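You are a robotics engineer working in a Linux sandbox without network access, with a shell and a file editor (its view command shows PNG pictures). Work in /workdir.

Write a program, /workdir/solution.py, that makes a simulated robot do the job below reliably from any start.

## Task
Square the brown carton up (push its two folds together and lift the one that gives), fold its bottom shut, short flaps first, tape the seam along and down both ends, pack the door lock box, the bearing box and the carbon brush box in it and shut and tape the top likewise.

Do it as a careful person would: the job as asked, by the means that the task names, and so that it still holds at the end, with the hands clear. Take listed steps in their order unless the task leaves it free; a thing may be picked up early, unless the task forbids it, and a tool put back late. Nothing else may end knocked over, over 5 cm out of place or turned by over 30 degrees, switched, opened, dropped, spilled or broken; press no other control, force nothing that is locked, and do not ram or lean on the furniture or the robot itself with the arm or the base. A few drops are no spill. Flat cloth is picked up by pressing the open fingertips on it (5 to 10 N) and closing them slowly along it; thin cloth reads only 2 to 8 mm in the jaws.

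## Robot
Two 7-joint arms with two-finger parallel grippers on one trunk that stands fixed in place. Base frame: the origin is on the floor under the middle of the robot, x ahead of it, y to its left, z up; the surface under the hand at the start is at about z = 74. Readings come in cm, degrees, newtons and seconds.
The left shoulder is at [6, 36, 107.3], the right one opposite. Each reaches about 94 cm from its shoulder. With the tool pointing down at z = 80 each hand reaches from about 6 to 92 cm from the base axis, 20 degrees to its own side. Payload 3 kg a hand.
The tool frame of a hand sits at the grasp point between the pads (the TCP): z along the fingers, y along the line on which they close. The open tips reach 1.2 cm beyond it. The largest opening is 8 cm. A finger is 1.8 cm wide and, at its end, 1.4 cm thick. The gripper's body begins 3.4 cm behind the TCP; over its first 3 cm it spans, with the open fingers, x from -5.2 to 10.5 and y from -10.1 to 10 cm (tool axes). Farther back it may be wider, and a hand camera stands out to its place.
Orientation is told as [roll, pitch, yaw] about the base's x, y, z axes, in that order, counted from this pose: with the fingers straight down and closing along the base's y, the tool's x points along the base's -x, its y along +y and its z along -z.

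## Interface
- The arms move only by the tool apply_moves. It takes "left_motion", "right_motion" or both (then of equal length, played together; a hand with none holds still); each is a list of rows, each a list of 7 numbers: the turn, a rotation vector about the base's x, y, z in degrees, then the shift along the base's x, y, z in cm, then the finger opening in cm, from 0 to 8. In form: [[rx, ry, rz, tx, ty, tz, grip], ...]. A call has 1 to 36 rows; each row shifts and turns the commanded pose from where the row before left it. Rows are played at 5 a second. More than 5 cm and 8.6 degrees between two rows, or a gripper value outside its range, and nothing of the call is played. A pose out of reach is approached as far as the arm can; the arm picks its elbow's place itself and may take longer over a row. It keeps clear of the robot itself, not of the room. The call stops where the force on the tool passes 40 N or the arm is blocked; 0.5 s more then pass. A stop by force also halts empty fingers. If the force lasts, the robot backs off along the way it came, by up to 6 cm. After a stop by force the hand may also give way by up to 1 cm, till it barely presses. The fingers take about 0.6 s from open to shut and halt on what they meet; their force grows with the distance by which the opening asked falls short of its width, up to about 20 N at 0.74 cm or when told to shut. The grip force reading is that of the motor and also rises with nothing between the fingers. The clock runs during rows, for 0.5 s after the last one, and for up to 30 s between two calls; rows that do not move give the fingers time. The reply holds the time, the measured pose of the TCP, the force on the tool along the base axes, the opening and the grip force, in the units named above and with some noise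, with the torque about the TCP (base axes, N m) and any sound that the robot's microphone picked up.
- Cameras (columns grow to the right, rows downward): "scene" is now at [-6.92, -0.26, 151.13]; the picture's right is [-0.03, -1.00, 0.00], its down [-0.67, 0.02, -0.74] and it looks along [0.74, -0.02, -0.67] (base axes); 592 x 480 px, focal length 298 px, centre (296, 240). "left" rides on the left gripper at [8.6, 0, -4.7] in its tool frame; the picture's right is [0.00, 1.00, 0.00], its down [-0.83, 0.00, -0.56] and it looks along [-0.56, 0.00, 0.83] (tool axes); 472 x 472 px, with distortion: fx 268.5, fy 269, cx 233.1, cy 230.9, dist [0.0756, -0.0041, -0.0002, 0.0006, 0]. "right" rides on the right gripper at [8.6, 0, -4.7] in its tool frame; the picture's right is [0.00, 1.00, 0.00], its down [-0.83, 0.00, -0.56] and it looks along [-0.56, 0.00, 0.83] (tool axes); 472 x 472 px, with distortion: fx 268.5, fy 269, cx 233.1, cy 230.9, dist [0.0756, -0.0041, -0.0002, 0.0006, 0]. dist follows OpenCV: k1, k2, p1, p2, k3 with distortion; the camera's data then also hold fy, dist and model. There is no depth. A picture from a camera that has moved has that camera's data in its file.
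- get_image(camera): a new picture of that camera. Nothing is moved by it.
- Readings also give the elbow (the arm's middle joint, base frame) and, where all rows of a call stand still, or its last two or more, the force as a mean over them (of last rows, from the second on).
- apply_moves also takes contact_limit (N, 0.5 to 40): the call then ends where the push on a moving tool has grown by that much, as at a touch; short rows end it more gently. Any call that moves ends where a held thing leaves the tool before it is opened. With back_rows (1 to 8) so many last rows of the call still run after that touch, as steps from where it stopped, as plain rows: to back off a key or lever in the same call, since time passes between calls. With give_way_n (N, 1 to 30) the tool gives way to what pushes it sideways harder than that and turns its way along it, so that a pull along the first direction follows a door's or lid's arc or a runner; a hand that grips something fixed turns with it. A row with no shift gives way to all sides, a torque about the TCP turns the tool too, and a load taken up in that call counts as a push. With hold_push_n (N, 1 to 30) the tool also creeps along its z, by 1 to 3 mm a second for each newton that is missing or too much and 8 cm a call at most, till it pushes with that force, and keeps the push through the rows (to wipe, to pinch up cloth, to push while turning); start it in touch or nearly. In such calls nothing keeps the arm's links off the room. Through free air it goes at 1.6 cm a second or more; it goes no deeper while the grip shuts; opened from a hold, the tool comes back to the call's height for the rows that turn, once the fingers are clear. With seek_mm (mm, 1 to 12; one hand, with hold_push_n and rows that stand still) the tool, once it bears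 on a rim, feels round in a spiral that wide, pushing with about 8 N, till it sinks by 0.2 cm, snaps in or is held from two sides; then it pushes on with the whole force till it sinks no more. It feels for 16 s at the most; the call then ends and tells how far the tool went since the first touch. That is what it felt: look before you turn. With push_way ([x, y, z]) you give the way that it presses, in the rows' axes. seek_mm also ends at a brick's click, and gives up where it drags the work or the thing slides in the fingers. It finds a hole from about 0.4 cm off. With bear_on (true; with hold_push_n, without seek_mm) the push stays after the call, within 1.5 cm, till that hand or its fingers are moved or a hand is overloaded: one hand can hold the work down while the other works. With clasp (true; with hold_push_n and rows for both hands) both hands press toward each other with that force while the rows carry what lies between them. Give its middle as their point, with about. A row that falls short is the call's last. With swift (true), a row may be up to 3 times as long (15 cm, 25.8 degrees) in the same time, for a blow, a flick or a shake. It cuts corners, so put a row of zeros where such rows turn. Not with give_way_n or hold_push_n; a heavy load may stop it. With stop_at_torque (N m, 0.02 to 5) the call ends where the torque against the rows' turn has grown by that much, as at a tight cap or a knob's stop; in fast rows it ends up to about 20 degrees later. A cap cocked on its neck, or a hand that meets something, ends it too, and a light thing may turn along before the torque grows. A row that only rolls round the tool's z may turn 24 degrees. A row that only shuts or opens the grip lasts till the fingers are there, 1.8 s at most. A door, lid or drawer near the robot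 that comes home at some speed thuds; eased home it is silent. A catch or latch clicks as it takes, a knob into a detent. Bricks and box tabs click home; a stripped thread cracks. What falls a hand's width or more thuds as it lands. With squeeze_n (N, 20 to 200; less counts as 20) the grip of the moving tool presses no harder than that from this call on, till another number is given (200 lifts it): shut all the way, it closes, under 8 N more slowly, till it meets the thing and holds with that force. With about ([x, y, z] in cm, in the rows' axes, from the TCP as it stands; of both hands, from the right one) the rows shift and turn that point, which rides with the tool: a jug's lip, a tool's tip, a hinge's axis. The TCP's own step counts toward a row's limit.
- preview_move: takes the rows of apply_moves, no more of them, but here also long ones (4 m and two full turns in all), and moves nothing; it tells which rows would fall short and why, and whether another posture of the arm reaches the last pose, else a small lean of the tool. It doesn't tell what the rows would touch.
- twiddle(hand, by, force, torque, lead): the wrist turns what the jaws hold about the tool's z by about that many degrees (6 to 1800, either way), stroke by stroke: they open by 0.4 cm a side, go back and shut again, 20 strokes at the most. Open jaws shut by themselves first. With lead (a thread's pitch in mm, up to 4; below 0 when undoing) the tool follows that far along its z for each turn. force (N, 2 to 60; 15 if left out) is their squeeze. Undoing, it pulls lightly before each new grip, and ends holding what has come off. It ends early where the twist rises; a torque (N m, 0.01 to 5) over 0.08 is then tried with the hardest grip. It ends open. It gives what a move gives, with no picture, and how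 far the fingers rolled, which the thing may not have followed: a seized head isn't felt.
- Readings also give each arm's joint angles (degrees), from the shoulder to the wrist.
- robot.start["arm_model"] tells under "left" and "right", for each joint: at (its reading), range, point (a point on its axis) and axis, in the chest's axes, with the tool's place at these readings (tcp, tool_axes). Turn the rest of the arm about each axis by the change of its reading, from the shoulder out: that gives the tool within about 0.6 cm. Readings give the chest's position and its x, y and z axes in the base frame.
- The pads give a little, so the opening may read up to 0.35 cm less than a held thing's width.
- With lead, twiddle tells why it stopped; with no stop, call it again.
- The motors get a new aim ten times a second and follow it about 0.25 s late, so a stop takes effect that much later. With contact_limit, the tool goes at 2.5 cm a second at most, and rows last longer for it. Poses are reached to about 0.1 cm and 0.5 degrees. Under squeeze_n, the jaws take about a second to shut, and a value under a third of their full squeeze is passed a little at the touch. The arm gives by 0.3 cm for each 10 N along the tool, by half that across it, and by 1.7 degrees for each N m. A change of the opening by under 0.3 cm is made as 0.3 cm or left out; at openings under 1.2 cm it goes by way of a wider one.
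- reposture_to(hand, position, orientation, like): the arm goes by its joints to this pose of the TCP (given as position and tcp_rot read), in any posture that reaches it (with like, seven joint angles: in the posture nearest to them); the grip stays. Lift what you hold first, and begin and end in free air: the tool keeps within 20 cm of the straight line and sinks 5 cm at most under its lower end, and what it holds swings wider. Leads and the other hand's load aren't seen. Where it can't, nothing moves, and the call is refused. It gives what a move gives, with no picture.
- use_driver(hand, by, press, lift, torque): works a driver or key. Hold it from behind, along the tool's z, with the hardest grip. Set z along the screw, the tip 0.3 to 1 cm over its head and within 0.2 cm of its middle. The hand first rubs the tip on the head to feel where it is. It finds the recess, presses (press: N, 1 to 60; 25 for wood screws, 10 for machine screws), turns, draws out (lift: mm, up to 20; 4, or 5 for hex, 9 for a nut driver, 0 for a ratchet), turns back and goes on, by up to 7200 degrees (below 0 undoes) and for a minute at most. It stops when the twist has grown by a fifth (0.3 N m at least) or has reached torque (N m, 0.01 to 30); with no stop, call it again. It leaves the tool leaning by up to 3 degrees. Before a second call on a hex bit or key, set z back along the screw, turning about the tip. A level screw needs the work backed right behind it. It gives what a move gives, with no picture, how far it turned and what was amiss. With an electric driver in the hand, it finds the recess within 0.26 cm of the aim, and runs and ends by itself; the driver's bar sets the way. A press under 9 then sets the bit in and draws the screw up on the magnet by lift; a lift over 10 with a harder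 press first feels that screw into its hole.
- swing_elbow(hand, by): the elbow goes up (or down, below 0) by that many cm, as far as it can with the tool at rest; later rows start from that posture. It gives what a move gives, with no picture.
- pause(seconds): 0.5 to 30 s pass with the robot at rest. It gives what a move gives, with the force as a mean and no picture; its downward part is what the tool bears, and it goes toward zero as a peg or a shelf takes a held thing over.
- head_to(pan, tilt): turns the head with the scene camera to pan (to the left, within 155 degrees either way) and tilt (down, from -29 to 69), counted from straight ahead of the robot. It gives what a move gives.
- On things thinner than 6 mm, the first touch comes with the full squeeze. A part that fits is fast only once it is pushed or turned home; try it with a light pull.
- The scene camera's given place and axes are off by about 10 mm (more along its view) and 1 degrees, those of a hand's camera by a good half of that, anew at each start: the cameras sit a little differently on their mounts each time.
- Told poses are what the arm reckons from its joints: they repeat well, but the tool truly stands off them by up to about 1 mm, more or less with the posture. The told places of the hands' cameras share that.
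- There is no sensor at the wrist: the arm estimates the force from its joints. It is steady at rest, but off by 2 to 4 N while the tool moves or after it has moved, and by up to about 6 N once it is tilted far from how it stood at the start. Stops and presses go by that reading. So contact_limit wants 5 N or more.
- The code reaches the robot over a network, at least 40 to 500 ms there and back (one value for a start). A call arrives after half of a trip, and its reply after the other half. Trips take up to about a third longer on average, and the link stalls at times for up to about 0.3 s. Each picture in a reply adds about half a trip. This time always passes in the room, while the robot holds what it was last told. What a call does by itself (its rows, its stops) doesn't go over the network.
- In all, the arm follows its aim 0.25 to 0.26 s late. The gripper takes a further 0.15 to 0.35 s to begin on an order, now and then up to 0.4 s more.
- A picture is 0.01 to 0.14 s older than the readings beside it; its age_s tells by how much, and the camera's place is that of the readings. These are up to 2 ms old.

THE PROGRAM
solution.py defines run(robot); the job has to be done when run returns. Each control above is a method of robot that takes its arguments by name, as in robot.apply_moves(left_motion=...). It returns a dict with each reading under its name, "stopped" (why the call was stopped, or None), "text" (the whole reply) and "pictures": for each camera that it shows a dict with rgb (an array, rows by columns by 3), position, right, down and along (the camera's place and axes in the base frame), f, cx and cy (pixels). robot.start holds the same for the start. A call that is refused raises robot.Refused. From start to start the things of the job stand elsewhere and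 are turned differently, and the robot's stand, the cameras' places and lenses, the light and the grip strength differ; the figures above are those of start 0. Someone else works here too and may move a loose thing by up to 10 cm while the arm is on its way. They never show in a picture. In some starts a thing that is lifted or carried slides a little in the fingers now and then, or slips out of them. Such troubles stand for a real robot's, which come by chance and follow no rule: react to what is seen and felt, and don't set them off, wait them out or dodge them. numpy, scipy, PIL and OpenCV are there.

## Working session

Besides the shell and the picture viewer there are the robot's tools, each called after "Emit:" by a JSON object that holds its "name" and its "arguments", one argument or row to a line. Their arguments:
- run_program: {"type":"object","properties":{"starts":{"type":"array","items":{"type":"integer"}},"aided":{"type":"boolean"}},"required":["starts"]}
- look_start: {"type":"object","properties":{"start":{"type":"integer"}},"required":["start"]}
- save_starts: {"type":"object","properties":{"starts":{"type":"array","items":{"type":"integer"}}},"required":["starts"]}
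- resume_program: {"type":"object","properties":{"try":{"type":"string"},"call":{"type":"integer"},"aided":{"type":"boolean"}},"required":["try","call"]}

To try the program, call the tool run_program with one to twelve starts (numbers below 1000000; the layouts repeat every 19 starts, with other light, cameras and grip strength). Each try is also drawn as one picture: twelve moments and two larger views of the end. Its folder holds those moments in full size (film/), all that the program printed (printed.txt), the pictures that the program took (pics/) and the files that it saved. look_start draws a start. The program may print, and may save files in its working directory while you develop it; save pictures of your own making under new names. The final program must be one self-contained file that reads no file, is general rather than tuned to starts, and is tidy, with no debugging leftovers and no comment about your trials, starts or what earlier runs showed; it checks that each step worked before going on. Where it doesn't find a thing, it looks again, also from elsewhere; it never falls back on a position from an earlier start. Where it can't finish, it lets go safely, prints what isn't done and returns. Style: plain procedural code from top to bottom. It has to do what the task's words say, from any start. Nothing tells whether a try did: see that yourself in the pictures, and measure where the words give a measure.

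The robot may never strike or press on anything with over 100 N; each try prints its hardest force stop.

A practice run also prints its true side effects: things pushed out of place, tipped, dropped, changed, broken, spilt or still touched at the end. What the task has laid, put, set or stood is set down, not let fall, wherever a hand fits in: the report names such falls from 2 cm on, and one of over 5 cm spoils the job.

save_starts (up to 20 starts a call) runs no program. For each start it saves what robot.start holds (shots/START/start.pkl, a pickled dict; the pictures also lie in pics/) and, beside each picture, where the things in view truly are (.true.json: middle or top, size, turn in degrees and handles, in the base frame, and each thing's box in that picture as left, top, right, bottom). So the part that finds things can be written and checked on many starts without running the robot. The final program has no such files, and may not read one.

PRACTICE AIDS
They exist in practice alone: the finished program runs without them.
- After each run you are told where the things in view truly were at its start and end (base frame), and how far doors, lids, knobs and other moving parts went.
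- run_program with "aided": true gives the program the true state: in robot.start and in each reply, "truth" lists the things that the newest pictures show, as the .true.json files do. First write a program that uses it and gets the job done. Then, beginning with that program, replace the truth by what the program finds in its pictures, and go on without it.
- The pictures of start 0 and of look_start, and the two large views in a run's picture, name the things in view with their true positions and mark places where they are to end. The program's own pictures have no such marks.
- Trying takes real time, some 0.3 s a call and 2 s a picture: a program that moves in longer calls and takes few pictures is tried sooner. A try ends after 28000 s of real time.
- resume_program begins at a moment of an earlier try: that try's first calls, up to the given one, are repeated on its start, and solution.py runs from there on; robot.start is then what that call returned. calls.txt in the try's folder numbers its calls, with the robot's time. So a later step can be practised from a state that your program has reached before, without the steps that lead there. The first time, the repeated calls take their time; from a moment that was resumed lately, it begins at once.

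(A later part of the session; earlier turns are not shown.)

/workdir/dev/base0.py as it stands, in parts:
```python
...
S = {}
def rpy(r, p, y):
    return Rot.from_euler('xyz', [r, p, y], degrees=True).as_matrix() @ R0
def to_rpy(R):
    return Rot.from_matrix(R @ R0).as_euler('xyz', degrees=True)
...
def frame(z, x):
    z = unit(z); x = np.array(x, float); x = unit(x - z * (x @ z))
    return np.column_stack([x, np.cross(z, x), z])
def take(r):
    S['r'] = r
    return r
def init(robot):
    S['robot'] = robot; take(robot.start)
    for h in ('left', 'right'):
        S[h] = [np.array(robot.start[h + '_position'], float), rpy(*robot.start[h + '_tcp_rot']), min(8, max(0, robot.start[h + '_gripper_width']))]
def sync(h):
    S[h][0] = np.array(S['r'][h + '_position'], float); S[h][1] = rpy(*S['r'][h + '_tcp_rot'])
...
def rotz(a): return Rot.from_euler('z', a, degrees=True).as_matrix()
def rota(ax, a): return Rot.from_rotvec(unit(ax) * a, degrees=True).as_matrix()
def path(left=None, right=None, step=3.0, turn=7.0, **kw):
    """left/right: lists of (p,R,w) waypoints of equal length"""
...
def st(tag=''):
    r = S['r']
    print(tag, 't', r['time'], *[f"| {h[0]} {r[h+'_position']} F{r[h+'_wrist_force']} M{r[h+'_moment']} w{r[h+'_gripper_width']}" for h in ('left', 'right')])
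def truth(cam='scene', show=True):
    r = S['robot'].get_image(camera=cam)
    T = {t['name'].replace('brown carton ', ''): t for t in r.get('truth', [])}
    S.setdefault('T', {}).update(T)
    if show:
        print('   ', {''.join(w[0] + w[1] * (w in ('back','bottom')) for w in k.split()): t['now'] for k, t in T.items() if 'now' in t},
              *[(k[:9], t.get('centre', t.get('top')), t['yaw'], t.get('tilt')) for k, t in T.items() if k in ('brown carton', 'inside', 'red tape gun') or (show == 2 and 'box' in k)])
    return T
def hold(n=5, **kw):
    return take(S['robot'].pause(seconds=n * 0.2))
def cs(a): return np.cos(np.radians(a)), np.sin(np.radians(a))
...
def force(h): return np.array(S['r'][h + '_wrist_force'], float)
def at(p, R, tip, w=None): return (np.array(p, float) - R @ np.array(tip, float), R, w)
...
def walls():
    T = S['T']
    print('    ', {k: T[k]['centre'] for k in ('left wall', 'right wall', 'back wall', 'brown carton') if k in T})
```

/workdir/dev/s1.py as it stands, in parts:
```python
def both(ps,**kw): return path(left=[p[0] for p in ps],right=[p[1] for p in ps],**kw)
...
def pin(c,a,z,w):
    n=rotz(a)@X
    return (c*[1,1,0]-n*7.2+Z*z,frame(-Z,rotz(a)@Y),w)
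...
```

View /tmp/m.png

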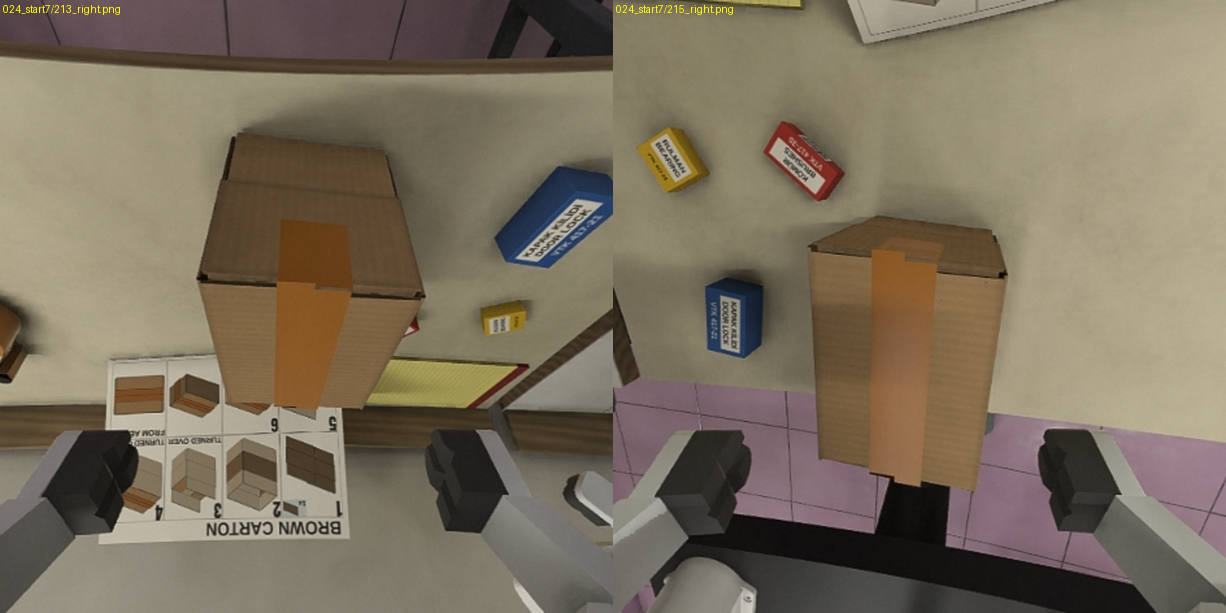

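```bash
cd /workdir; cat >> dev/s1.py <<'EOF'
def clasp(p,yaw,half,roll,tilt=25,w=6):
    n=rotz(yaw)@-Y; up=rota(-n,roll)@Z
    return [at(p+s*n*-half,frame(s*n*cs(tilt)[0]-up*cs(tilt)[1],up),[0.9,0,1.2],w) for s in (1,-1)]
def quarter(p,yaw,half,r0,p2,yaw2,top,w=6,squeeze=0.5):
    """clasp at p, roll by 90 degrees, set down with the clasp point at p2"""
    p=np.array(p,float);p2=np.array(p2,float)
    both([clasp(p+Z*10,yaw,half+5,r0,w=w),clasp(p,yaw,half+3,r0,w=w),clasp(p,yaw,half+0.8,r0,w=w)])
    both([clasp(p,yaw,half-squeeze,r0,w=w)],step=0.3);st('clasp')
    a=p.copy();a[2]=top;b=p2.copy();b[2]=top
    both([clasp(a,yaw,half-squeeze,r0,w=w)],step=1.5)
    both([clasp(a+(b-a)*t,yaw+(yaw2-yaw)*t,half-squeeze,r0+90*t,w=w) for t in np.linspace(0,1,19)[1:]],turn=5.5);st('turned')
    print(S['r']['left_joint angles'],S['r']['right_joint angles'])
    both([clasp(p2+Z*1,yaw2,half-squeeze,r0+90,w=w)],step=1.5)
    both([clasp(p2,yaw2,half-squeeze,r0+90,w=w)],step=0.4);st('down')
    both([clasp(p2,yaw2,half+0.8,r0+90,w=w)],step=0.5)
    both([clasp(p2,yaw2,half+4,r0+90,w=w),clasp(p2+Z*10,yaw2,half+5,r0+90,w=w)]);truth();walls()
EOF
cat dev/base0.py dev/s1.py - > solution.py <<'EOF'
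def run(robot):
    init(robot)
    c=np.array([66.9,-5.8,86.1])
    path(right=[([70,-35,112],None)],left=[([62,15,108],None)])
    for h,g,like in zip(('left','right'),clasp(c+Z*12,-3,14,-45),([-6,44,18,103,88,76,93],[-22,44,25,105,77,77,94])):
        take(robot.reposture_to(hand=h,position=list(g[0]),orientation=list(to_rpy(g[1]))));sync(h);print(S['r'][h+'_joint angles'])
    quarter(c,-3,7.38,-45,[67,-12,84.3],0,92)
    quarter([67-1,-12,85.6],0,7.38,-70,[68,-12,80.4],0,92)
EOF
```

```text
(no output)
```

Emit:
{"name": "resume_program", "arguments": {
  "try": "runs/024_start7",
  "call": 167,
  "aided": true
}}

```text
start 7: the program ran to its end; ended at 377 s after 21 calls; force stops 0; side effects: none; picture: runs/025_start7/film.png
truly, at the start (base frame, cm): brown carton middle [66.0, -12.8, 74.2], turned -80.0 degrees; door lock box middle [64.7, 18.5, 76.0], turned 158.0 degrees; brown carton inside top [61.6, -13.6, 81.3], turned -80.0 degrees; bearing box middle [83.3, 24.3, 75.0], turned -155.0 degrees; carbon brush box middle [83.4, 8.0, 75.3], turned 49.0 degrees; brown carton back bottom flap middle [59.9, -28.1, 75.1], turned to 0.0 degrees (shut 90.0, open 0.0); brown carton back wall middle [68.4, -26.6, 75.1], turned to 178.0 degrees (shut 90.0, open 0.0); brown carton front bottom flap middle [57.5, -14.3, 74.2], turned to 0.0 degrees (shut 90.0, open 0.0); brown carton left bottom flap middle [57.4, -11.3, 74.8], turned to 0.0 degrees (shut 90.0, open 0.0); brown carton left wall middle [65.5, -9.8, 74.8], turned to 2.0 degrees (shut 90.0, open 0.0); brown carton back top flap middle [76.9, -25.1, 75.1], turned to 0.0 degrees (shut 90.0, open 0.0); brown carton front top flap middle [74.5, -11.3, 74.2], turned to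 0.0 degrees (shut 90.0, open 0.0); brown carton left top flap middle [73.6, -8.4, 74.8], turned to 0.0 degrees (shut 90.0, open 0.0); red tape gun middle [81.4, -55.6, 76.9], turned 23.0 degrees
truly, at the end (base frame, cm): brown carton middle [66.9, -19.1, 79.2], turned 180.0 degrees; door lock box middle [64.1, 19.9, 76.0], turned 169.0 degrees; bearing box middle [83.3, 24.3, 75.0], turned -155.0 degrees; carbon brush box middle [83.4, 8.0, 75.3], turned 49.0 degrees; brown carton front top flap middle [66.9, -19.0, 87.9], turned to 0.6 degrees (shut 90.0, open 0.0); brown carton back top flap middle [66.4, -4.8, 87.9], turned to 1.1 degrees (shut 90.0, open 0.0); brown carton back wall middle [66.4, -4.7, 79.2], turned to 92.7 degrees (shut 90.0, open 0.0); brown carton left top flap middle [76.8, -11.9, 87.5], turned to 0.0 degrees (shut 90.0, open 0.0); brown carton right top flap middle [56.5, -11.8, 87.5], turned to 0.0 degrees (shut 90.0, open 0.0); brown carton left wall middle [76.8, -11.9, 79.2], turned to 87.3 degrees (shut 90.0, open 0.0); brown carton right wall middle [56.5, -11.8, 79.2], turned to 87.3 degrees (shut 90.0, open 0.0); brown carton left bottom flap middle [73.3, -12.1, 74.6], turned to 89.9 degrees (shut 90.0, open 0.0); red tape gun middle [79.8, -60.8, 78.6], turned 23.0 degrees; leaflet middle [106.2, -18.8, 87.3], turned -83.0 degrees
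truly, parts that move: brown carton back bottom flap turns from 90 (shut) to 0 (open) degrees: 0 at the start, 0 to 90.4 on the way, 90.2 at the end; brown carton back wall turns from 90 (shut) to 0 (open) degrees: 178 at the start, 92.7 to 178 on the way, 92.7 at the end; brown carton front bottom flap turns from 90 (shut) to 0 (open) degrees: 0 at the start, 0 to 90.3 on the way, 90.2 at the end; brown carton left bottom flap turns from 90 (shut) to 0 (open) degrees: 0 at the start, 0 to 90.7 on the way, 89.9 at the end; brown carton left wall turns from 90 (shut) to 0 (open) degrees: 2 at the start, 2 to 87.3 on the way, 87.3 at the end; brown carton back top flap turns from 90 (shut) to 0 (open) degrees: 0 at the start, 0 to 1.9 on the way, 1.1 at the end; brown carton front top flap turns from 90 (shut) to 0 (open) degrees: 0 at the start, 0 to 0.6 on the way, 0.6 at the end; brown carton left top flap turns from 90 (shut) to 0 (open) degrees: 0 at the start, 0 to 0 on the way, 0 at the end
[-53.3, 72.1, 79.0, 120.3, 13.7, 10.8, 35.6]
[-11.5, 18.6, 12.6, 122.3, 93.0, 60.0, -6.5]
clasp t 338.9 | l [67.7, 3.0, 85.89] F[3.6, 11.2, 3.9] M[0.26, -0.01, -0.53] w5.96 | r [66.8, -14.65, 85.82] F[-1.6, -6.8, -0.9] M[0.08, -0.06, -0.01] w5.99
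turned t 345.2 | l [66.99, -3.04, 91.81] F[2.3, 10.3, 2.0] M[0.03, -0.05, -0.34] w5.96 | r [66.86, -20.66, 91.72] F[-1.1, -6.6, -1.2] M[0.07, 0.16, 0.02] w5.96
[-18.4, 62.9, 52.7, 86.5, 33.8, 55.0, 112.5] [-7.0, 43.0, 4.8, 91.3, 60.2, 90.7, 90.8]
down t 348.7 | l [67.02, -3.13, 84.32] F[4.8, 13.2, 7.2] M[-0.09, -0.09, -0.17] w5.96 | r [66.81, -20.78, 84.18] F[-2.0, -8.9, 1.1] M[0.25, 0.02, 0.36] w5.99
    {'baw': 92.8, 'lw': 87.2, 'batf': 1.1, 'lbof': 89.9, 'ftf': 0.6, 'fbof': 90.3, 'babof': 90.3, 'ltf': 0.0, 'rbof': 89.9, 'rw': 87.2, 'rtf': 0.0} ('brown car', [67.0, -19.1, 84.3], 89.0, 87) ('red tape ', [79.8, -60.8, 78.6], 23.0, 90)
     {'left wall': [67.1, -12.4, 94.5], 'right wall': [67.1, -11.4, 74.2], 'back wall': [67.2, -4.7, 84.4], 'brown carton': [67.0, -19.1, 84.3]}
clasp t 361.6 | l [66.29, -2.95, 85.42] F[0.5, 13.0, 4.7] M[0.36, 0.14, -0.87] w5.96 | r [66.39, -20.74, 85.51] F[0.3, -7.2, 1.5] M[0.5, 0.0, -0.14] w6.03
turned t 368.1 | l [67.93, -3.16, 91.71] F[0.2, 9.5, 2.1] M[-0.14, 0.05, -0.58] w5.99 | r [67.99, -20.78, 91.54] F[0.5, -7.4, -2.7] M[0.14, 0.03, -0.15] w5.99
[1.5, 46.1, 25.0, 89.9, 63.2, 55.6, 78.1] [-6.8, 37.6, 6.0, 98.5, 63.2, 78.1, 67.0]
down t 372.4 | l [67.96, -3.15, 80.12] F[1.6, 9.9, 1.9] M[0.06, -0.06, -0.56] w5.99 | r [68.04, -20.79, 80.13] F[1.0, -6.4, -1.8] M[0.04, 0.07, 0.01] w5.99
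    {'ftf': 0.6, 'batf': 1.1, 'baw': 92.7, 'ltf': 0.0, 'rtf': 0.0, 'fbof': 90.2, 'babof': 90.2, 'lw': 87.3, 'rw': 87.3, 'lbof': 89.9, 'rbof': 89.9} ('brown car', [66.9, -19.1, 79.2], 180.0, 90) ('red tape ', [79.8, -60.8, 78.6], 23.0, 90)
     {'left wall': [76.8, -11.9, 79.2], 'right wall': [56.5, -11.8, 79.2], 'back wall': [66.4, -4.7, 79.2], 'brown carton': [66.9, -19.1, 79.2]}
```

```bash
cd /workdir; cut -c1-250 runs/025_start7/printed.txt | head -9; tail -1 runs/025_start7/calls.txt
```

```text
[-53.3, 72.1, 79.0, 120.3, 13.7, 10.8, 35.6]
[-11.5, 18.6, 12.6, 122.3, 93.0, 60.0, -6.5]
clasp t 338.9 | l [67.7, 3.0, 85.89] F[3.6, 11.2, 3.9] M[0.26, -0.01, -0.53] w5.96 | r [66.8, -14.65, 85.82] F[-1.6, -6.8, -0.9] M[0.08, -0.06, -0.01] w5.99
turned t 345.2 | l [66.99, -3.04, 91.81] F[2.3, 10.3, 2.0] M[0.03, -0.05, -0.34] w5.96 | r [66.86, -20.66, 91.72] F[-1.1, -6.6, -1.2] M[0.07, 0.16, 0.02] w5.96
[-18.4, 62.9, 52.7, 86.5, 33.8, 55.0, 112.5] [-7.0, 43.0, 4.8, 91.3, 60.2, 90.7, 90.8]
down t 348.7 | l [67.02, -3.13, 84.32] F[4.8, 13.2, 7.2] M[-0.09, -0.09, -0.17] w5.96 | r [66.81, -20.78, 84.18] F[-2.0, -8.9, 1.1] M[0.25, 0.02, 0.36] w5.99
    {'baw': 92.8, 'lw': 87.2, 'batf': 1.1, 'lbof': 89.9, 'ftf': 0.6, 'fbof': 90.3, 'babof': 90.3, 'ltf': 0.0, 'rbof': 89.9, 'rw': 87.2, 'rtf': 0.0} ('brown car', [67.0, -19.1, 84.3], 89.0, 87) ('red tape ', [79.8, -60.8, 78.6], 23.0, 90)
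     {'left wall': [67.1, -12.4, 94.5], 'right wall': [67.1, -11.4, 74.2], 'back wall': [67.2, -4.7, 84.4], 'brown carton': [67.0, -19.1, 84.3]}
clasp t 361.6 | l [66.29, -2.95, 85.42] F[0.5, 13.0, 4.7] M[0.36, 0.14, -0.87] w5.96 | r [66.39, -20.74, 85.51] F[0.3, -7.2, 1.5] M[0.5, 0.0, -0.14] w6.03
188 376.6 s get_image
```

View /workdir/runs/025_start7/film.png

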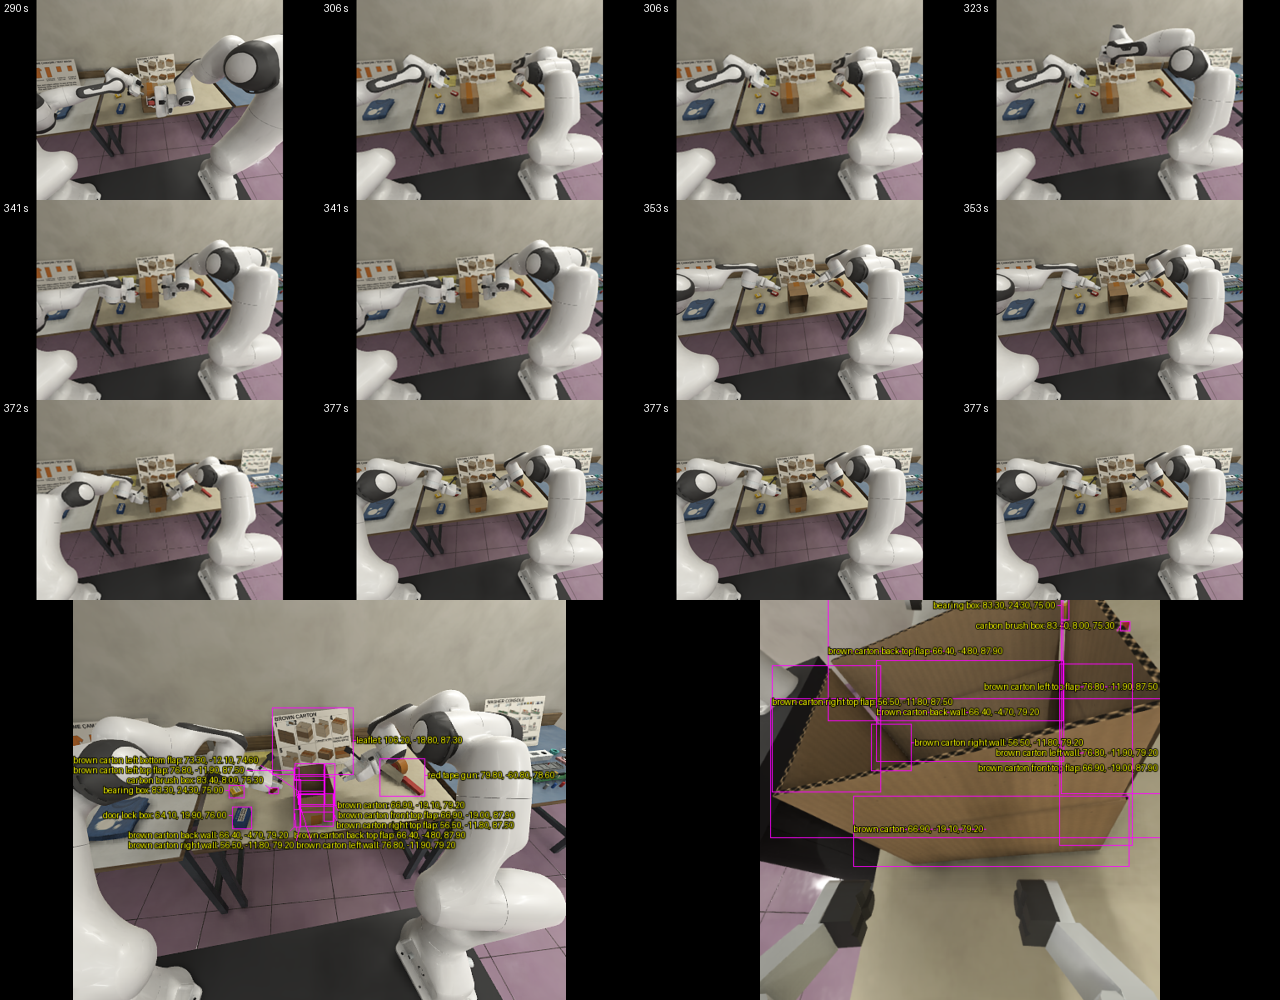

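```bash
cd /workdir; ls runs/024_start7/film runs/025_start7/film; python3 - <<'EOF'
import cv2,glob,numpy as np
fs=sorted(glob.glob('runs/024_start7/film/*.png'))[4:]
ims=[cv2.putText(cv2.resize(cv2.imread(f)[90:230,330:490],(400,350),interpolation=cv2.INTER_CUBIC),f.split('/')[-1],(5,20),0,0.6,(0,255,255),1) for f in fs]
cv2.imwrite('/tmp/m.png',np.vstack([np.hstack(ims[:4]),np.hstack(ims[4:8])]))
EOF
```

```text
runs/024_start7/film:
00_273s.png
01_273s.png
02_288s.png
03_288s.png
04_288s.png
05_299s.png
06_299s.png
07_311s.png
08_311s.png
09_311s.png
10_324s.png
11_324s.png

runs/025_start7/film:
00_290s.png
01_306s.png
02_306s.png
03_323s.png
04_341s.png
05_341s.png
06_353s.png
07_353s.png
08_372s.png
09_377s.png
10_377s.png
11_377s.png
```

View /tmp/m.png

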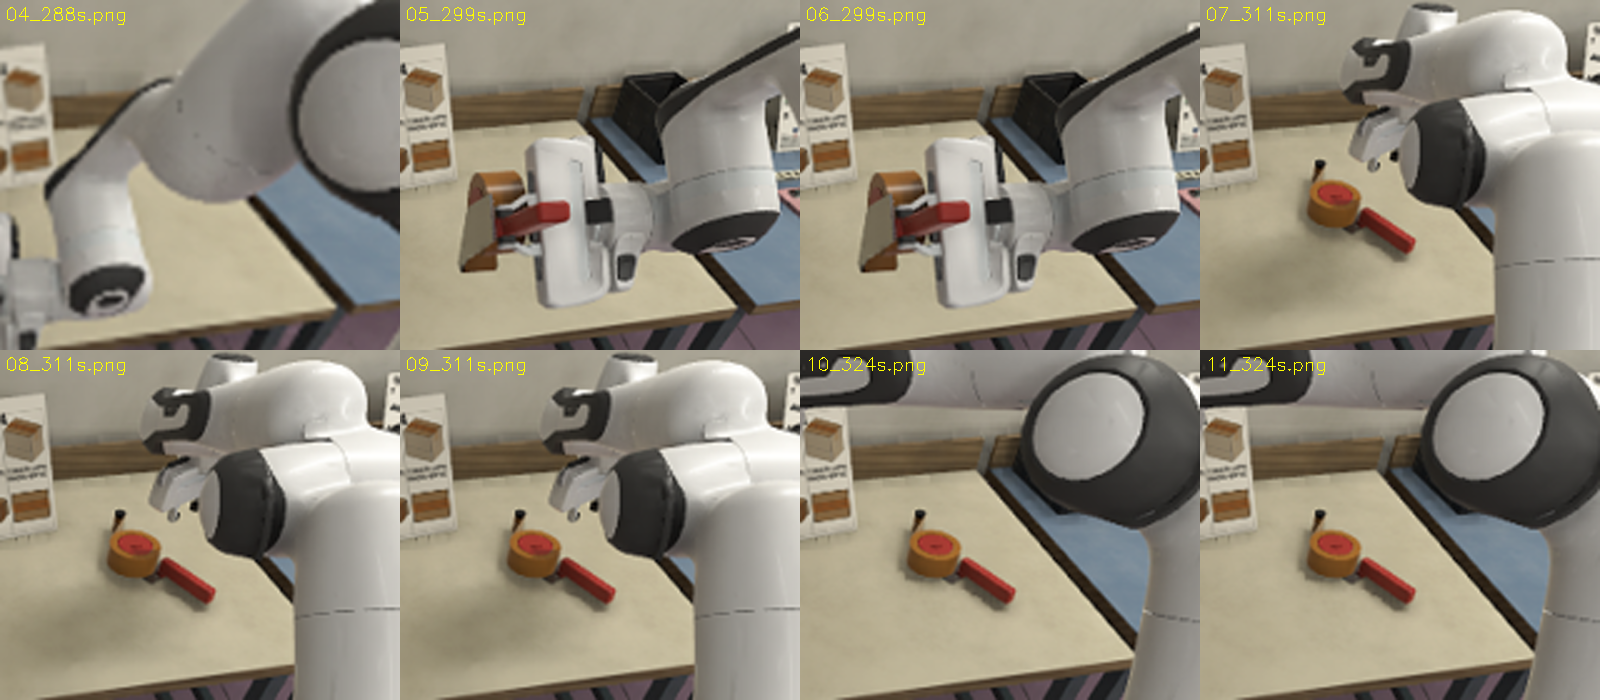

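```bash
cd /workdir; python3 - <<'EOF'
import cv2,glob,numpy as np
fs=sorted(glob.glob('runs/025_start7/film/*.png'))
fs=[fs[i] for i in (0,1,3,9)]
ims=[cv2.putText(cv2.resize(cv2.imread(f)[90:260,290:490],(400,340),interpolation=cv2.INTER_CUBIC),f.split('/')[-1],(5,20),0,0.6,(0,255,255),1) for f in fs]
cv2.imwrite('/tmp/m.png',np.hstack(ims))
EOF
diff <(head -167 runs/024_start7/calls.txt) <(head -167 runs/025_start7/calls.txt) | head -20
```

```text
159,167c159,167
< 159 305.5 s apply_moves
< 160 307.2 s apply_moves
< 161 308.8 s apply_moves
< 162 310.9 s apply_moves
< 163 311.5 s get_image
< 164 317.2 s apply_moves
< 165 317.7 s get_image
< 166 323.5 s reposture_to
< 167 324.0 s get_image
---
> 159 304.7 s apply_moves
> 160 306.4 s apply_moves
> 161 308.2 s apply_moves
> 162 310.2 s apply_moves
> 163 310.7 s get_image
> 164 316.5 s apply_moves
> 165 316.9 s get_image
> 166 322.7 s reposture_to
> 167 323.2 s get_image
```

View /tmp/m.png

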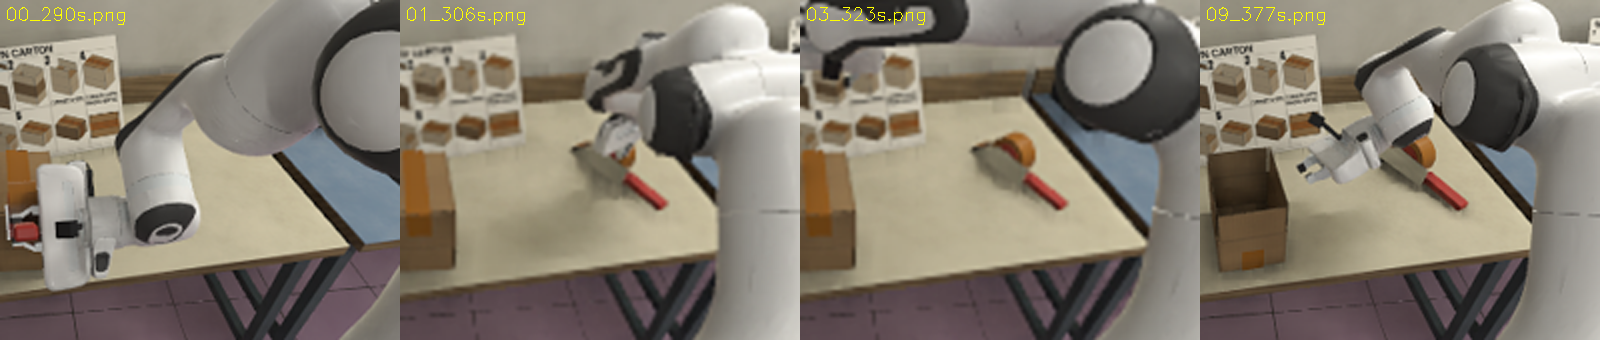

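```bash
cd /workdir; cat dev/base0.py dev/s1.py - > solution.py <<'EOF'
def run(robot):
    init(robot)
    print(robot.start['stopped']); print([l for l in robot.start['text'].split('\n') if not l.startswith(('left','chest'))])
    truth()
    robot.get_image(camera='right')
EOF
```

```text
(no output)
```

Emit:
{"name": "resume_program", "arguments": {
  "try": "runs/025_start7",
  "call": 159,
  "aided": true
}}

```text
start 7: the program ran to its end; ended at 307 s after 2 calls; force stops 0; side effects: wc gun is still touched; picture: runs/026_start7/film.png
truly, at the start (base frame, cm): brown carton middle [66.0, -12.8, 74.2], turned -80.0 degrees; door lock box middle [64.7, 18.5, 76.0], turned 158.0 degrees; brown carton inside top [61.6, -13.6, 81.3], turned -80.0 degrees; bearing box middle [83.3, 24.3, 75.0], turned -155.0 degrees; carbon brush box middle [83.4, 8.0, 75.3], turned 49.0 degrees; brown carton back bottom flap middle [59.9, -28.1, 75.1], turned to 0.0 degrees (shut 90.0, open 0.0); brown carton back wall middle [68.4, -26.6, 75.1], turned to 178.0 degrees (shut 90.0, open 0.0); brown carton front bottom flap middle [57.5, -14.3, 74.2], turned to 0.0 degrees (shut 90.0, open 0.0); brown carton left bottom flap middle [57.4, -11.3, 74.8], turned to 0.0 degrees (shut 90.0, open 0.0); brown carton left wall middle [65.5, -9.8, 74.8], turned to 2.0 degrees (shut 90.0, open 0.0); brown carton back top flap middle [76.9, -25.1, 75.1], turned to 0.0 degrees (shut 90.0, open 0.0); brown carton front top flap middle [74.5, -11.3, 74.2], turned to 0.0 degrees (shut 90.0, open 0.0); brown carton left top flap middle [73.6, -8.4, 74.8], turned to 0.0 degrees (shut 90.0, open 0.0); red tape gun middle [81.4, -55.6, 76.9], turned 23.0 degrees
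truly, at the end (base frame, cm): door lock box middle [64.1, 19.9, 76.0], turned 169.0 degrees; brown carton inside top [66.6, -5.8, 90.6], turned -3.0 degrees; bearing box middle [83.3, 24.3, 75.0], turned -155.0 degrees; carbon brush box middle [83.4, 8.0, 75.3], turned 49.0 degrees; red tape gun middle [81.3, -55.5, 78.9], turned 24.0 degrees; brown carton back bottom flap middle [67.4, -2.2, 91.2], turned to 90.4 degrees (shut 90.0, open 0.0); brown carton back wall middle [67.6, 1.4, 86.1], turned to 92.8 degrees (shut 90.0, open 0.0); brown carton left bottom flap middle [60.3, -5.6, 90.8], turned to 90.7 degrees (shut 90.0, open 0.0); brown carton front bottom flap middle [66.4, -9.4, 91.2], turned to 90.3 degrees (shut 90.0, open 0.0); brown carton left wall middle [56.7, -5.2, 86.1], turned to 87.2 degrees (shut 90.0, open 0.0); brown carton back top flap middle [67.6, 1.3, 77.5], turned to 1.5 degrees (shut 90.0, open 0.0); brown carton left top flap middle [56.7, -5.2, 77.9], turned to 0.0 degrees (shut 90.0, open 0.0)
truly, parts that move: brown carton back bottom flap turns from 90 (shut) to 0 (open) degrees: 0 at the start, 0 to 90.4 on the way, 90.4 at the end; brown carton back wall turns from 90 (shut) to 0 (open) degrees: 178 at the start, 92.8 to 178 on the way, 92.8 at the end; brown carton front bottom flap turns from 90 (shut) to 0 (open) degrees: 0 at the start, 0 to 90.3 on the way, 90.3 at the end; brown carton left bottom flap turns from 90 (shut) to 0 (open) degrees: 0 at the start, 0 to 90.7 on the way, 90.7 at the end; brown carton left wall turns from 90 (shut) to 0 (open) degrees: 2 at the start, 2 to 87.2 on the way, 87.2 at the end; brown carton back top flap turns from 90 (shut) to 0 (open) degrees: 0 at the start, 0 to 1.9 on the way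, 1.5 at the end; brown carton front top flap turns from 90 (shut) to 0 (open) degrees: 0 at the start, 0 to 0 on the way, 0 at the end; brown carton left top flap turns from 90 (shut) to 0 (open) degrees: 0 at the start, 0 to 0 on the way, 0 at the end
None
['time: 305.5', 'right_position: [78.7, -58.52, 77.94]', 'right_tcp_rot: [-0.6, 0.0, 24.0]', 'right_wrist_force: [-0.6, -1.1, -5.2]', 'right_moment: [-0.17, 0.16, -0.06]', 'right_gripper_width: 2.18', 'right_grip_force: 32.2', 'right_joint angles: [-11.0, 61.5, -9.2, 66.3, 9.7, 52.5, -45.3]', 'right_elbow: [36.8, -43.41, 115.18]', "right joints allow a turn about the tool's z of: [180.0, -180.0]", 'head pan, tilt: [-10.1, 45.0]']
    {'babof': 90.4, 'baw': 92.8, 'lbof': 90.7, 'fbof': 90.3, 'lw': 87.2, 'batf': 1.5, 'ltf': 0.0} ('inside', [66.6, -5.8, 90.6], -3.0, None) ('red tape ', [81.3, -55.5, 78.9], 24.0, 1)
```

```bash
cd /workdir; cat dev/base0.py dev/s1.py - > solution.py <<'EOF'
def run(robot):
    init(robot)
    c=np.array([66.65,-11.9,0]); top=91.35
    both([((S['left'][0]+Y*10+Z*12,None),(S['right'][0]-Y*10+Z*12,None))])
    path(right=[pin(c,90,top+6,4),pin(c,90,top-1.5,4)],left=[([60,20,100],rpy(0,0,0))]*2)
    path(right=[pin(c,90,top-1.5,0)]);hold(5)
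    c2=np.array([65,-8,0.])
    path(right=[pin(c+(c2-c)*t,90-90*t,top-1.4,0) for t in np.linspace(0,1,19)[1:]],turn=5);st()
    path(right=[pin(c2,0,top-1.4,4)]);path(right=[pin(c2,0,top+6,4)]);path(right=[([55,-40,105],None)]);truth();walls()
    R=rpy(0,0,-11);g=np.array([64.1,19.9,77.7])
    path(left=[(g+Z*6,R,8),(g,R,8)]);hold();st();path(left=[(g,R,0)]);hold(5)
    path(left=[(g+Z*22,R,0)]);hold();st()
    path(left=[([65,-8,99],rpy(0,0,0),0),([65,-8,95.5],None)]);st()
    path(left=[(None,None,8)]);hold();path(left=[([65,-8,100],None)]);truth('left',2)
    # how deep does the empty hand go on the diagonal, camera outside the near flap
    for yaw in (20,30):
        path(left=[([64.5,-8,100],rpy(0,0,yaw),3)])
        path(left=[([64.5,-8,80],None)],contact_limit=5,step=0.5);st(yaw);truth()
        path(left=[([64.5,-8,100],None)])
EOF
```

```text
(no output)
```

Emit:
{"name": "resume_program", "arguments": {
  "try": "runs/025_start7",
  "call": 188,
  "aided": true
}}

```text
start 7: the program ran to its end; ended at 443 s after 28 calls; force stops 0; side effects: door lock box was let fall 3 cm into its place; picture: runs/027_start7/film.png
truly, at the start (base frame, cm): brown carton middle [66.0, -12.8, 74.2], turned -80.0 degrees; door lock box middle [64.7, 18.5, 76.0], turned 158.0 degrees; brown carton inside top [61.6, -13.6, 81.3], turned -80.0 degrees; bearing box middle [83.3, 24.3, 75.0], turned -155.0 degrees; carbon brush box middle [83.4, 8.0, 75.3], turned 49.0 degrees; brown carton back bottom flap middle [59.9, -28.1, 75.1], turned to 0.0 degrees (shut 90.0, open 0.0); brown carton back wall middle [68.4, -26.6, 75.1], turned to 178.0 degrees (shut 90.0, open 0.0); brown carton front bottom flap middle [57.5, -14.3, 74.2], turned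 to 0.0 degrees (shut 90.0, open 0.0); brown carton left bottom flap middle [57.4, -11.3, 74.8], turned to 0.0 degrees (shut 90.0, open 0.0); brown carton left wall middle [65.5, -9.8, 74.8], turned to 2.0 degrees (shut 90.0, open 0.0); brown carton back top flap middle [76.9, -25.1, 75.1], turned to 0.0 degrees (shut 90.0, open 0.0); brown carton front top flap middle [74.5, -11.3, 74.2], turned to 0.0 degrees (shut 90.0, open 0.0); brown carton left top flap middle [73.6, -8.4, 74.8], turned to 0.0 degrees (shut 90.0, open 0.0); red tape gun middle [81.4, -55.6, 76.9], turned 23.0 degrees
truly, at the end (base frame, cm): brown carton middle [57.7, -8.4, 79.2], turned 90.0 degrees; door lock box middle [63.8, 19.6, 76.0], turned 176.0 degrees; brown carton inside top [64.9, -8.4, 74.8], turned 90.0 degrees; bearing box middle [83.3, 24.3, 75.0], turned -155.0 degrees; carbon brush box middle [83.4, 8.0, 75.3], turned 49.0 degrees; brown carton front top flap middle [57.8, -8.4, 87.9], turned to 0.9 degrees (shut 90.0, open 0.0); brown carton back top flap middle [72.0, -7.8, 87.9], turned to 1.1 degrees (shut 90.0, open 0.0); brown carton right top flap middle [64.9, 2.1, 87.5], turned to 0.0 degrees (shut 90.0, open 0.0); brown carton left top flap middle [65.0, -18.3, 87.5], turned to 0.0 degrees (shut 90.0, open 0.0); brown carton back wall middle [72.1, -7.8, 79.2], turned to 92.7 degrees (shut 90.0, open 0.0); brown carton right wall middle [64.9, 2.1, 79.2], turned to 87.3 degrees (shut 90.0, open 0.0); brown carton left wall middle [65.0, -18.3, 79.2], turned to 87.3 degrees (shut 90.0, open 0.0); brown carton front bottom flap middle [61.3, -8.4, 74.2], turned to 90.2 degrees (shut 90.0, open 0.0); brown carton back bottom flap middle [68.5, -7.8, 74.2], turned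 to 90.1 degrees (shut 90.0, open 0.0); brown carton right bottom flap middle [65.0, -1.5, 74.6], turned to 89.9 degrees (shut 90.0, open 0.0); brown carton left bottom flap middle [64.8, -14.7, 74.6], turned to 89.9 degrees (shut 90.0, open 0.0)
truly, parts that move: brown carton back bottom flap turns from 90 (shut) to 0 (open) degrees: 0 at the start, 0 to 90.4 on the way, 90.1 at the end; brown carton back wall turns from 90 (shut) to 0 (open) degrees: 178 at the start, 92.7 to 178 on the way, 92.7 at the end; brown carton front bottom flap turns from 90 (shut) to 0 (open) degrees: 0 at the start, 0 to 90.3 on the way, 90.2 at the end; brown carton left bottom flap turns from 90 (shut) to 0 (open) degrees: 0 at the start, 0 to 90.7 on the way, 89.9 at the end; brown carton left wall turns from 90 (shut) to 0 (open) degrees: 2 at the start, 2 to 87.3 on the way, 87.3 at the end; brown carton back top flap turns from 90 (shut) to 0 (open) degrees: 0 at the start, 0 to 1.5 on the way, 1.1 at the end; brown carton front top flap turns from 90 (shut) to 0 (open) degrees: 0 at the start, -0.5 to 0.9 on the way, 0.9 at the end; brown carton left top flap turns from 90 (shut) to 0 (open) degrees: 0 at the start, 0 to 0 on the way, 0 at the end
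w5.96 | r [57.84, -8.14, 89.88] F[0.9, -0.1, -0.8] M[0.02, 0.08, 0.06] w0.3
    {'rtf': 0.0, 'rw': 87.3, 'ltf': 0.0, 'ftf': -0.5, 'batf': 1.1, 'rbof': 89.9, 'lw': 87.3, 'baw': 92.7, 'fbof': 90.2, 'babof': 90.1, 'lbof': 89.9} ('brown car', [57.7, -8.4, 79.2], 90.0, 90) ('red tape ', [79.8, -60.8, 78.6], 23.0, 90)
     {'left wall': [65.0, -18.3, 79.2], 'right wall': [64.9, 2.1, 79.2], 'back wall': [72.1, -7.8, 79.2], 'brown carton': [57.7, -8.4, 79.2]}
 t 404.1 | l [64.08, 19.95, 77.57] F[1.2, -2.4, 0.4] M[0.3, 0.09, 0.01] w7.96 | r [55.06, -40.13, 105.0] F[0.4, 0.9, -0.4] M[-0.22, 0.05, 0.11] w4.0
STOP stopped in row 5 (left hand): the held thing left the tool; the commanded pose is now the measured one
 t 412.1 | l [64.03, 19.92, 88.93] F[1.1, -0.2, -0.1] M[0.09, 0.05, -0.06] w0.0 | r [55.06, -40.13, 105.0] F[-0.9, 1.8, -0.3] M[-0.29, -0.05, 0.07] w4.0
 t 415.5 | l [65.06, -8.01, 95.55] F[0.2, -2.3, 2.4] M[0.3, -0.12, -0.02] w0.0 | r [55.06, -40.14, 105.01] F[-0.6, 1.0, -1.2] M[-0.12, -0.01, -0.02] w4.0
    {'batf': 1.1, 'ftf': -0.5, 'rtf': 0.0, 'ltf': 0.0, 'baw': 92.7, 'rw': 87.3, 'lw': 87.3, 'babof': 90.1, 'fbof': 90.2, 'rbof': 89.9, 'lbof': 89.9} ('brown car', [57.7, -8.4, 79.2], 90.0, 90) ('door lock', [63.8, 19.6, 76.0], 176.0, 0) ('inside', [64.9, -8.4, 74.8], 90.0, None) ('bearing b', [83.3, 24.3, 75.0], -155.0, 0) ('carbon br', [83.4, 8.0, 75.3], 49.0, 0)
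STOP stopped in row 22 (left hand): the force on the tool changed by as much as was asked; the commanded pose now lies on the row's line, as far along as the tool got
20 t 428.9 | l [64.52, -7.96, 89.9] F[1.1, 0.2, -1.4] M[0.03, -0.13, -0.11] w2.96 | r [55.06, -40.14, 105.0] F[-1.2, 0.3, -0.5] M[-0.04, 0.0, 0.03] w4.0
    {'ftf': -0.5, 'batf': 1.1, 'rtf': 0.0, 'ltf': 0.0, 'baw': 92.7, 'rw': 87.3, 'lw': 87.3, 'fbof': 90.2, 'babof': 90.1, 'rbof': 89.9, 'lbof': 89.9} ('brown car', [57.7, -8.4, 79.2], 90.0, 90) ('inside', [64.9, -8.4, 74.8], 90.0, None)
STOP stopped in row 31 (left hand): the force on the tool changed by as much as was asked; the commanded pose now lies on the row's line, as far along as the tool got
30 t 439.8 | l [64.51, -8.09, 85.83] F[1.2, -0.2, -0.7] M[0.13, 0.08, 0.09] w2.96 | r [55.06, -40.13, 105.01] F[-0.9, -0.1, 0.2] M[0.03, -0.15, 0.07] w4.0
    {'ftf': 0.9, 'batf': 1.1, 'baw': 92.7, 'rtf': 0.0, 'ltf': 0.0, 'fbof': 90.2, 'rw': 87.3, 'lw': 87.3, 'babof': 90.1, 'lbof': 89.9, 'rbof': 89.9} ('brown car', [57.7, -8.4, 79.2], 90.0, 90) ('inside', [64.9, -8.4, 74.8], 90.0, None)
```

```bash
cd /workdir; cut -c1-250 runs/027_start7/printed.txt | head -8; tail -1 runs/027_start7/calls.txt; sed -n '159p' runs/027_start7/calls.txt
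```

```text
 t 392.1 | l [60.02, 20.04, 99.95] F[1.1, -2.9, 1.3] M[0.23, 0.03, -0.05] w5.96 | r [57.84, -8.14, 89.88] F[0.9, -0.1, -0.8] M[0.02, 0.08, 0.06] w0.3
    {'rtf': 0.0, 'rw': 87.3, 'ltf': 0.0, 'ftf': -0.5, 'batf': 1.1, 'rbof': 89.9, 'lw': 87.3, 'baw': 92.7, 'fbof': 90.2, 'babof': 90.1, 'lbof': 89.9} ('brown car', [57.7, -8.4, 79.2], 90.0, 90) ('red tape ', [79.8, -60.8, 78.6], 23.0, 90)
     {'left wall': [65.0, -18.3, 79.2], 'right wall': [64.9, 2.1, 79.2], 'back wall': [72.1, -7.8, 79.2], 'brown carton': [57.7, -8.4, 79.2]}
 t 404.1 | l [64.08, 19.95, 77.57] F[1.2, -2.4, 0.4] M[0.3, 0.09, 0.01] w7.96 | r [55.06, -40.13, 105.0] F[0.4, 0.9, -0.4] M[-0.22, 0.05, 0.11] w4.0
STOP stopped in row 5 (left hand): the held thing left the tool; the commanded pose is now the measured one
 t 412.1 | l [64.03, 19.92, 88.93] F[1.1, -0.2, -0.1] M[0.09, 0.05, -0.06] w0.0 | r [55.06, -40.13, 105.0] F[-0.9, 1.8, -0.3] M[-0.29, -0.05, 0.07] w4.0
 t 415.5 | l [65.06, -8.01, 95.55] F[0.2, -2.3, 2.4] M[0.3, -0.12, -0.02] w0.0 | r [55.06, -40.14, 105.01] F[-0.6, 1.0, -1.2] M[-0.12, -0.01, -0.02] w4.0
    {'batf': 1.1, 'ftf': -0.5, 'rtf': 0.0, 'ltf': 0.0, 'baw': 92.7, 'rw': 87.3, 'lw': 87.3, 'babof': 90.1, 'fbof': 90.2, 'rbof': 89.9, 'lbof': 89.9} ('brown car', [57.7, -8.4, 79.2], 90.0, 90) ('door lock', [63.8, 19.6, 76.0], 176.0, 0) ('inside', [6
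216 442.6 s apply_moves
159 304.7 s apply_moves
```

```bash
cd /workdir; cat dev/base0.py dev/s1.py - > solution.py <<'EOF'
def run(robot):
    init(robot)
    for z in (77.7,77.7,76.8,76.0,77.7,76.0):
        path(left=[([60,20,98],rpy(0,0,0),8)])
        t=truth('left',0)['door lock box']; g=np.array(t['centre']);g[2]=z;R=rpy(0,0,(t['yaw']+90)%180-90)
        path(left=[(g+Z*6,R,8),(g,R,8)]);path(left=[(g,R,0)]);hold(5);w=S['r']['left_gripper_width'];f0=force('left')[2]
        r=path(left=[(g+Z*2,R,0)],step=0.5);hold();f1=force('left')[2]
        r=path(left=[(g+Z*4,R,0),(g+Z*4+Y*10,R,0),(g+Z*4,R,0),(g+Z*1,R,0)]);
        print(z,t['centre'],t['yaw'],w,S['r']['left_gripper_width'],S['r']['left_grip_force'],f0,f1,r['stopped'])
        path(left=[(g,R,0)],step=0.5);path(left=[(g,R,8)]);path(left=[(g+Z*6,R,8)])
EOF
```

```text
(no output)
```

Emit:
{"name": "resume_program", "arguments": {
  "try": "runs/027_start7",
  "call": 216,
  "aided": true
}}

```text
start 7: the program ran to its end; ended at 588 s after 74 calls; force stops 2, the hardest at 44 N; side effects: wc carton left top is still touched; wc lock was dropped, not set down; door lock box was let fall 28 cm into its place; picture: runs/028_start7/film.png
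truly, at the start (base frame, cm): brown carton middle [66.0, -12.8, 74.2], turned -80.0 degrees; door lock box middle [64.7, 18.5, 76.0], turned 158.0 degrees; brown carton inside top [61.6, -13.6, 81.3], turned -80.0 degrees; bearing box middle [83.3, 24.3, 75.0], turned -155.0 degrees; carbon brush box middle [83.4, 8.0, 75.3], turned 49.0 degrees; brown carton back bottom flap middle [59.9, -28.1, 75.1], turned to 0.0 degrees (shut 90.0, open 0.0); brown carton back wall middle [68.4, -26.6, 75.1], turned to 178.0 degrees (shut 90.0, open 0.0); brown carton front bottom flap middle [57.5, -14.3, 74.2], turned to 0.0 degrees (shut 90.0, open 0.0); brown carton left bottom flap middle [57.4, -11.3, 74.8], turned to 0.0 degrees (shut 90.0, open 0.0); brown carton left wall middle [65.5, -9.8, 74.8], turned to 2.0 degrees (shut 90.0, open 0.0); brown carton back top flap middle [76.9, -25.1, 75.1], turned to 0.0 degrees (shut 90.0, open 0.0); brown carton front top flap middle [74.5, -11.3, 74.2], turned to 0.0 degrees (shut 90.0, open 0.0); brown carton left top flap middle [73.6, -8.4, 74.8], turned to 0.0 degrees (shut 90.0, open 0.0); red tape gun middle [81.4, -55.6, 76.9], turned 23.0 degrees
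truly, at the end (base frame, cm): brown carton middle [64.6, -39.1, 84.3], turned 11.0 degrees; door lock box middle [71.2, -39.4, 76.3], turned -169.0 degrees; bearing box middle [83.3, 24.3, 75.0], turned -155.0 degrees; carbon brush box middle [83.4, 8.0, 75.3], turned 49.0 degrees; brown carton front top flap middle [63.1, -30.6, 84.3], turned to 0.9 degrees (shut 90.0, open 0.0); brown carton left top flap middle [69.8, -30.2, 92.9], turned to 26.8 degrees (shut 90.0, open 0.0); brown carton back top flap middle [77.3, -28.0, 84.4], turned to -0.8 degrees (shut 90.0, open 0.0); brown carton right top flap middle [70.9, -30.8, 76.9], turned to 49.1 degrees (shut 90.0, open 0.0); brown carton left wall middle [71.2, -37.9, 94.5], turned to 87.3 degrees (shut 90.0, open 0.0); brown carton back wall middle [78.8, -36.5, 84.4], turned to 92.7 degrees (shut 90.0, open 0.0); brown carton right wall middle [72.2, -37.7, 74.2], turned to 87.3 degrees (shut 90.0, open 0.0); brown carton front bottom flap middle [69.1, -43.4, 84.5], turned to 90.0 degrees (shut 90.0, open 0.0); leaflet middle [106.2, -18.8, 87.3], turned -83.0 degrees; red tape gun middle [79.8, -60.8, 78.6], turned 23.0 degrees
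truly, parts that move: brown carton back bottom flap turns from 90 (shut) to 0 (open) degrees: 0 at the start, 0 to 0 on the way, 0 at the end; brown carton back wall turns from 90 (shut) to 0 (open) degrees: 178 at the start, 92.7 to 178 on the way, 92.7 at the end; brown carton front bottom flap turns from 90 (shut) to 0 (open) degrees: 0 at the start, 0 to 90 on the way, 90 at the end; brown carton left bottom flap turns from 90 (shut) to 0 (open) degrees: 0 at the start, 0 to 89.9 on the way, 89.7 at the end; brown carton left wall turns from 90 (shut) to 0 (open) degrees: 2 at the start, 2 to 87.3 on the way, 87.3 at the end; brown carton back top flap turns from 90 (shut) to 0 (open) degrees: 0 at the start, -0.8 to 1.1 on the way, -0.8 at the end; brown carton front top flap turns from 90 (shut) to 0 (open) degrees: 0 at the start, -0.5 to 1.3 on the way, 0.9 at the end; brown carton left top flap turns from 90 (shut) to 0 (open) degrees: 0 at the start, -2.2 to 37.2 on the way, 26.8 at the end
STOP stopped in row 13 (left hand): the force on the tool passed its limit at 40 N (the readings are from after the stop); the commanded pose is now the measured one
STOP stopped in row 3 (left hand): the force on the tool passed its limit at 44 N (the readings are from after the stop); the commanded pose is now the measured one
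77.7 [65.2, -7.9, 76.4] -180.0 5.74 0.0 25.7 6.1 2.1 None
77.7 [66.4, -11.7, 76.3] -176.0 0.0 0.0 22.4 2.0 0.0 None
short left 20.75 [37.5, 77.3, 14.6, 22.9, -14.7, 80.6, 48.4]
short left 20.55 [37.1, 75.8, 15.0, 26.0, -15.1, 79.1, 48.7]
short left 19.43 [37.5, 77.2, 15.4, 23.5, -15.6, 80.0, 48.6]
short left 19.88 [37.4, 76.9, 15.4, 24.1, -15.5, 79.6, 48.7]
76.8 [70.5, -34.3, 76.3] -173.0 0.0 0.0 25.6 0.5 1.6 None
short left 20.09 [37.6, 76.4, 14.8, 25.3, -14.9, 78.7, 49.0]
short left 20.05 [37.4, 76.4, 15.3, 25.3, -15.4, 78.6, 49.2]
short left 17.73 [37.5, 76.9, 15.4, 24.6, -15.4, 78.8, 49.2]
short left 24.95 [36.4, 74.3, 16.4, 27.7, -16.3, 79.4, 49.7]
short left 24.87 [37.0, 74.1, 14.0, 28.0, -13.8, 79.0, 49.3]
short left 23.85 [37.3, 72.6, 12.2, 30.9, -12.0, 77.3, 49.3]
short left 24.13 [38.0, 74.7, 11.6, 26.9, -11.5, 79.0, 48.9]
76.0 [71.2, -38.3, 76.3] -171.0 0.0 0.0 26.2 -0.1 0.7 None
short left 24.37 [38.6, 75.1, 10.1, 26.3, -10.0, 78.8, 49.2]
short left 24.31 [38.6, 75.2, 10.1, 26.3, -10.2, 78.7, 49.0]
short left 22.1 [39.0, 77.3, 10.1, 22.4, -10.1, 80.3, 48.7]
short left 25.27 [39.2, 72.0, 6.4, 29.4, -6.4, 78.9, 49.4]
short left 25.21 [39.2, 72.1, 6.4, 29.4, -6.4, 78.8, 49.4]
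short left 24.27 [39.4, 72.6, 6.4, 28.6, -6.4, 79.1, 49.5]
short left 24.54 [39.5, 73.2, 6.3, 27.7, -6.3, 79.4, 49.5]
77.7 [71.2, -39.1, 76.3] -169.0 0.0 0.0 22.9 1.6 1.4 None
short left 24.9 [39.6, 73.2, 6.3, 27.8, -6.3, 79.4, 49.6]
short left 24.79 [39.8, 73.5, 6.2, 27.3, -6.3, 79.5, 49.7]
short left 22.75 [39.7, 73.5, 6.2, 27.3, -6.3, 79.4, 49.7]
short left 25.57 [40.6, 73.8, 1.2, 27.5, -1.0, 78.7, 48.1]
short left 25.57 [40.6, 73.8, 1.2, 27.6, -1.0, 78.7, 48.1]
short left 24.48 [40.8, 72.9, 0.9, 29.4, -0.7, 77.6, 48.2]
short left 24.89 [40.8, 72.9, 0.9, 29.4, -0.7, 77.5, 48.2]
76.0 [71.2, -39.1, 76.3] -169.0 0.0 0.0 15.8 0.7 1.0 None
short left 25.01 [41.0, 74.4, 1.0, 27.0, -0.6, 78.2, 48.4]
short left 24.95 [41.1, 74.1, 0.9, 27.7, -0.7, 77.9, 48.6]
short left 22.73 [41.2, 74.3, 0.9, 27.5, -0.7, 77.8, 48.7]
```

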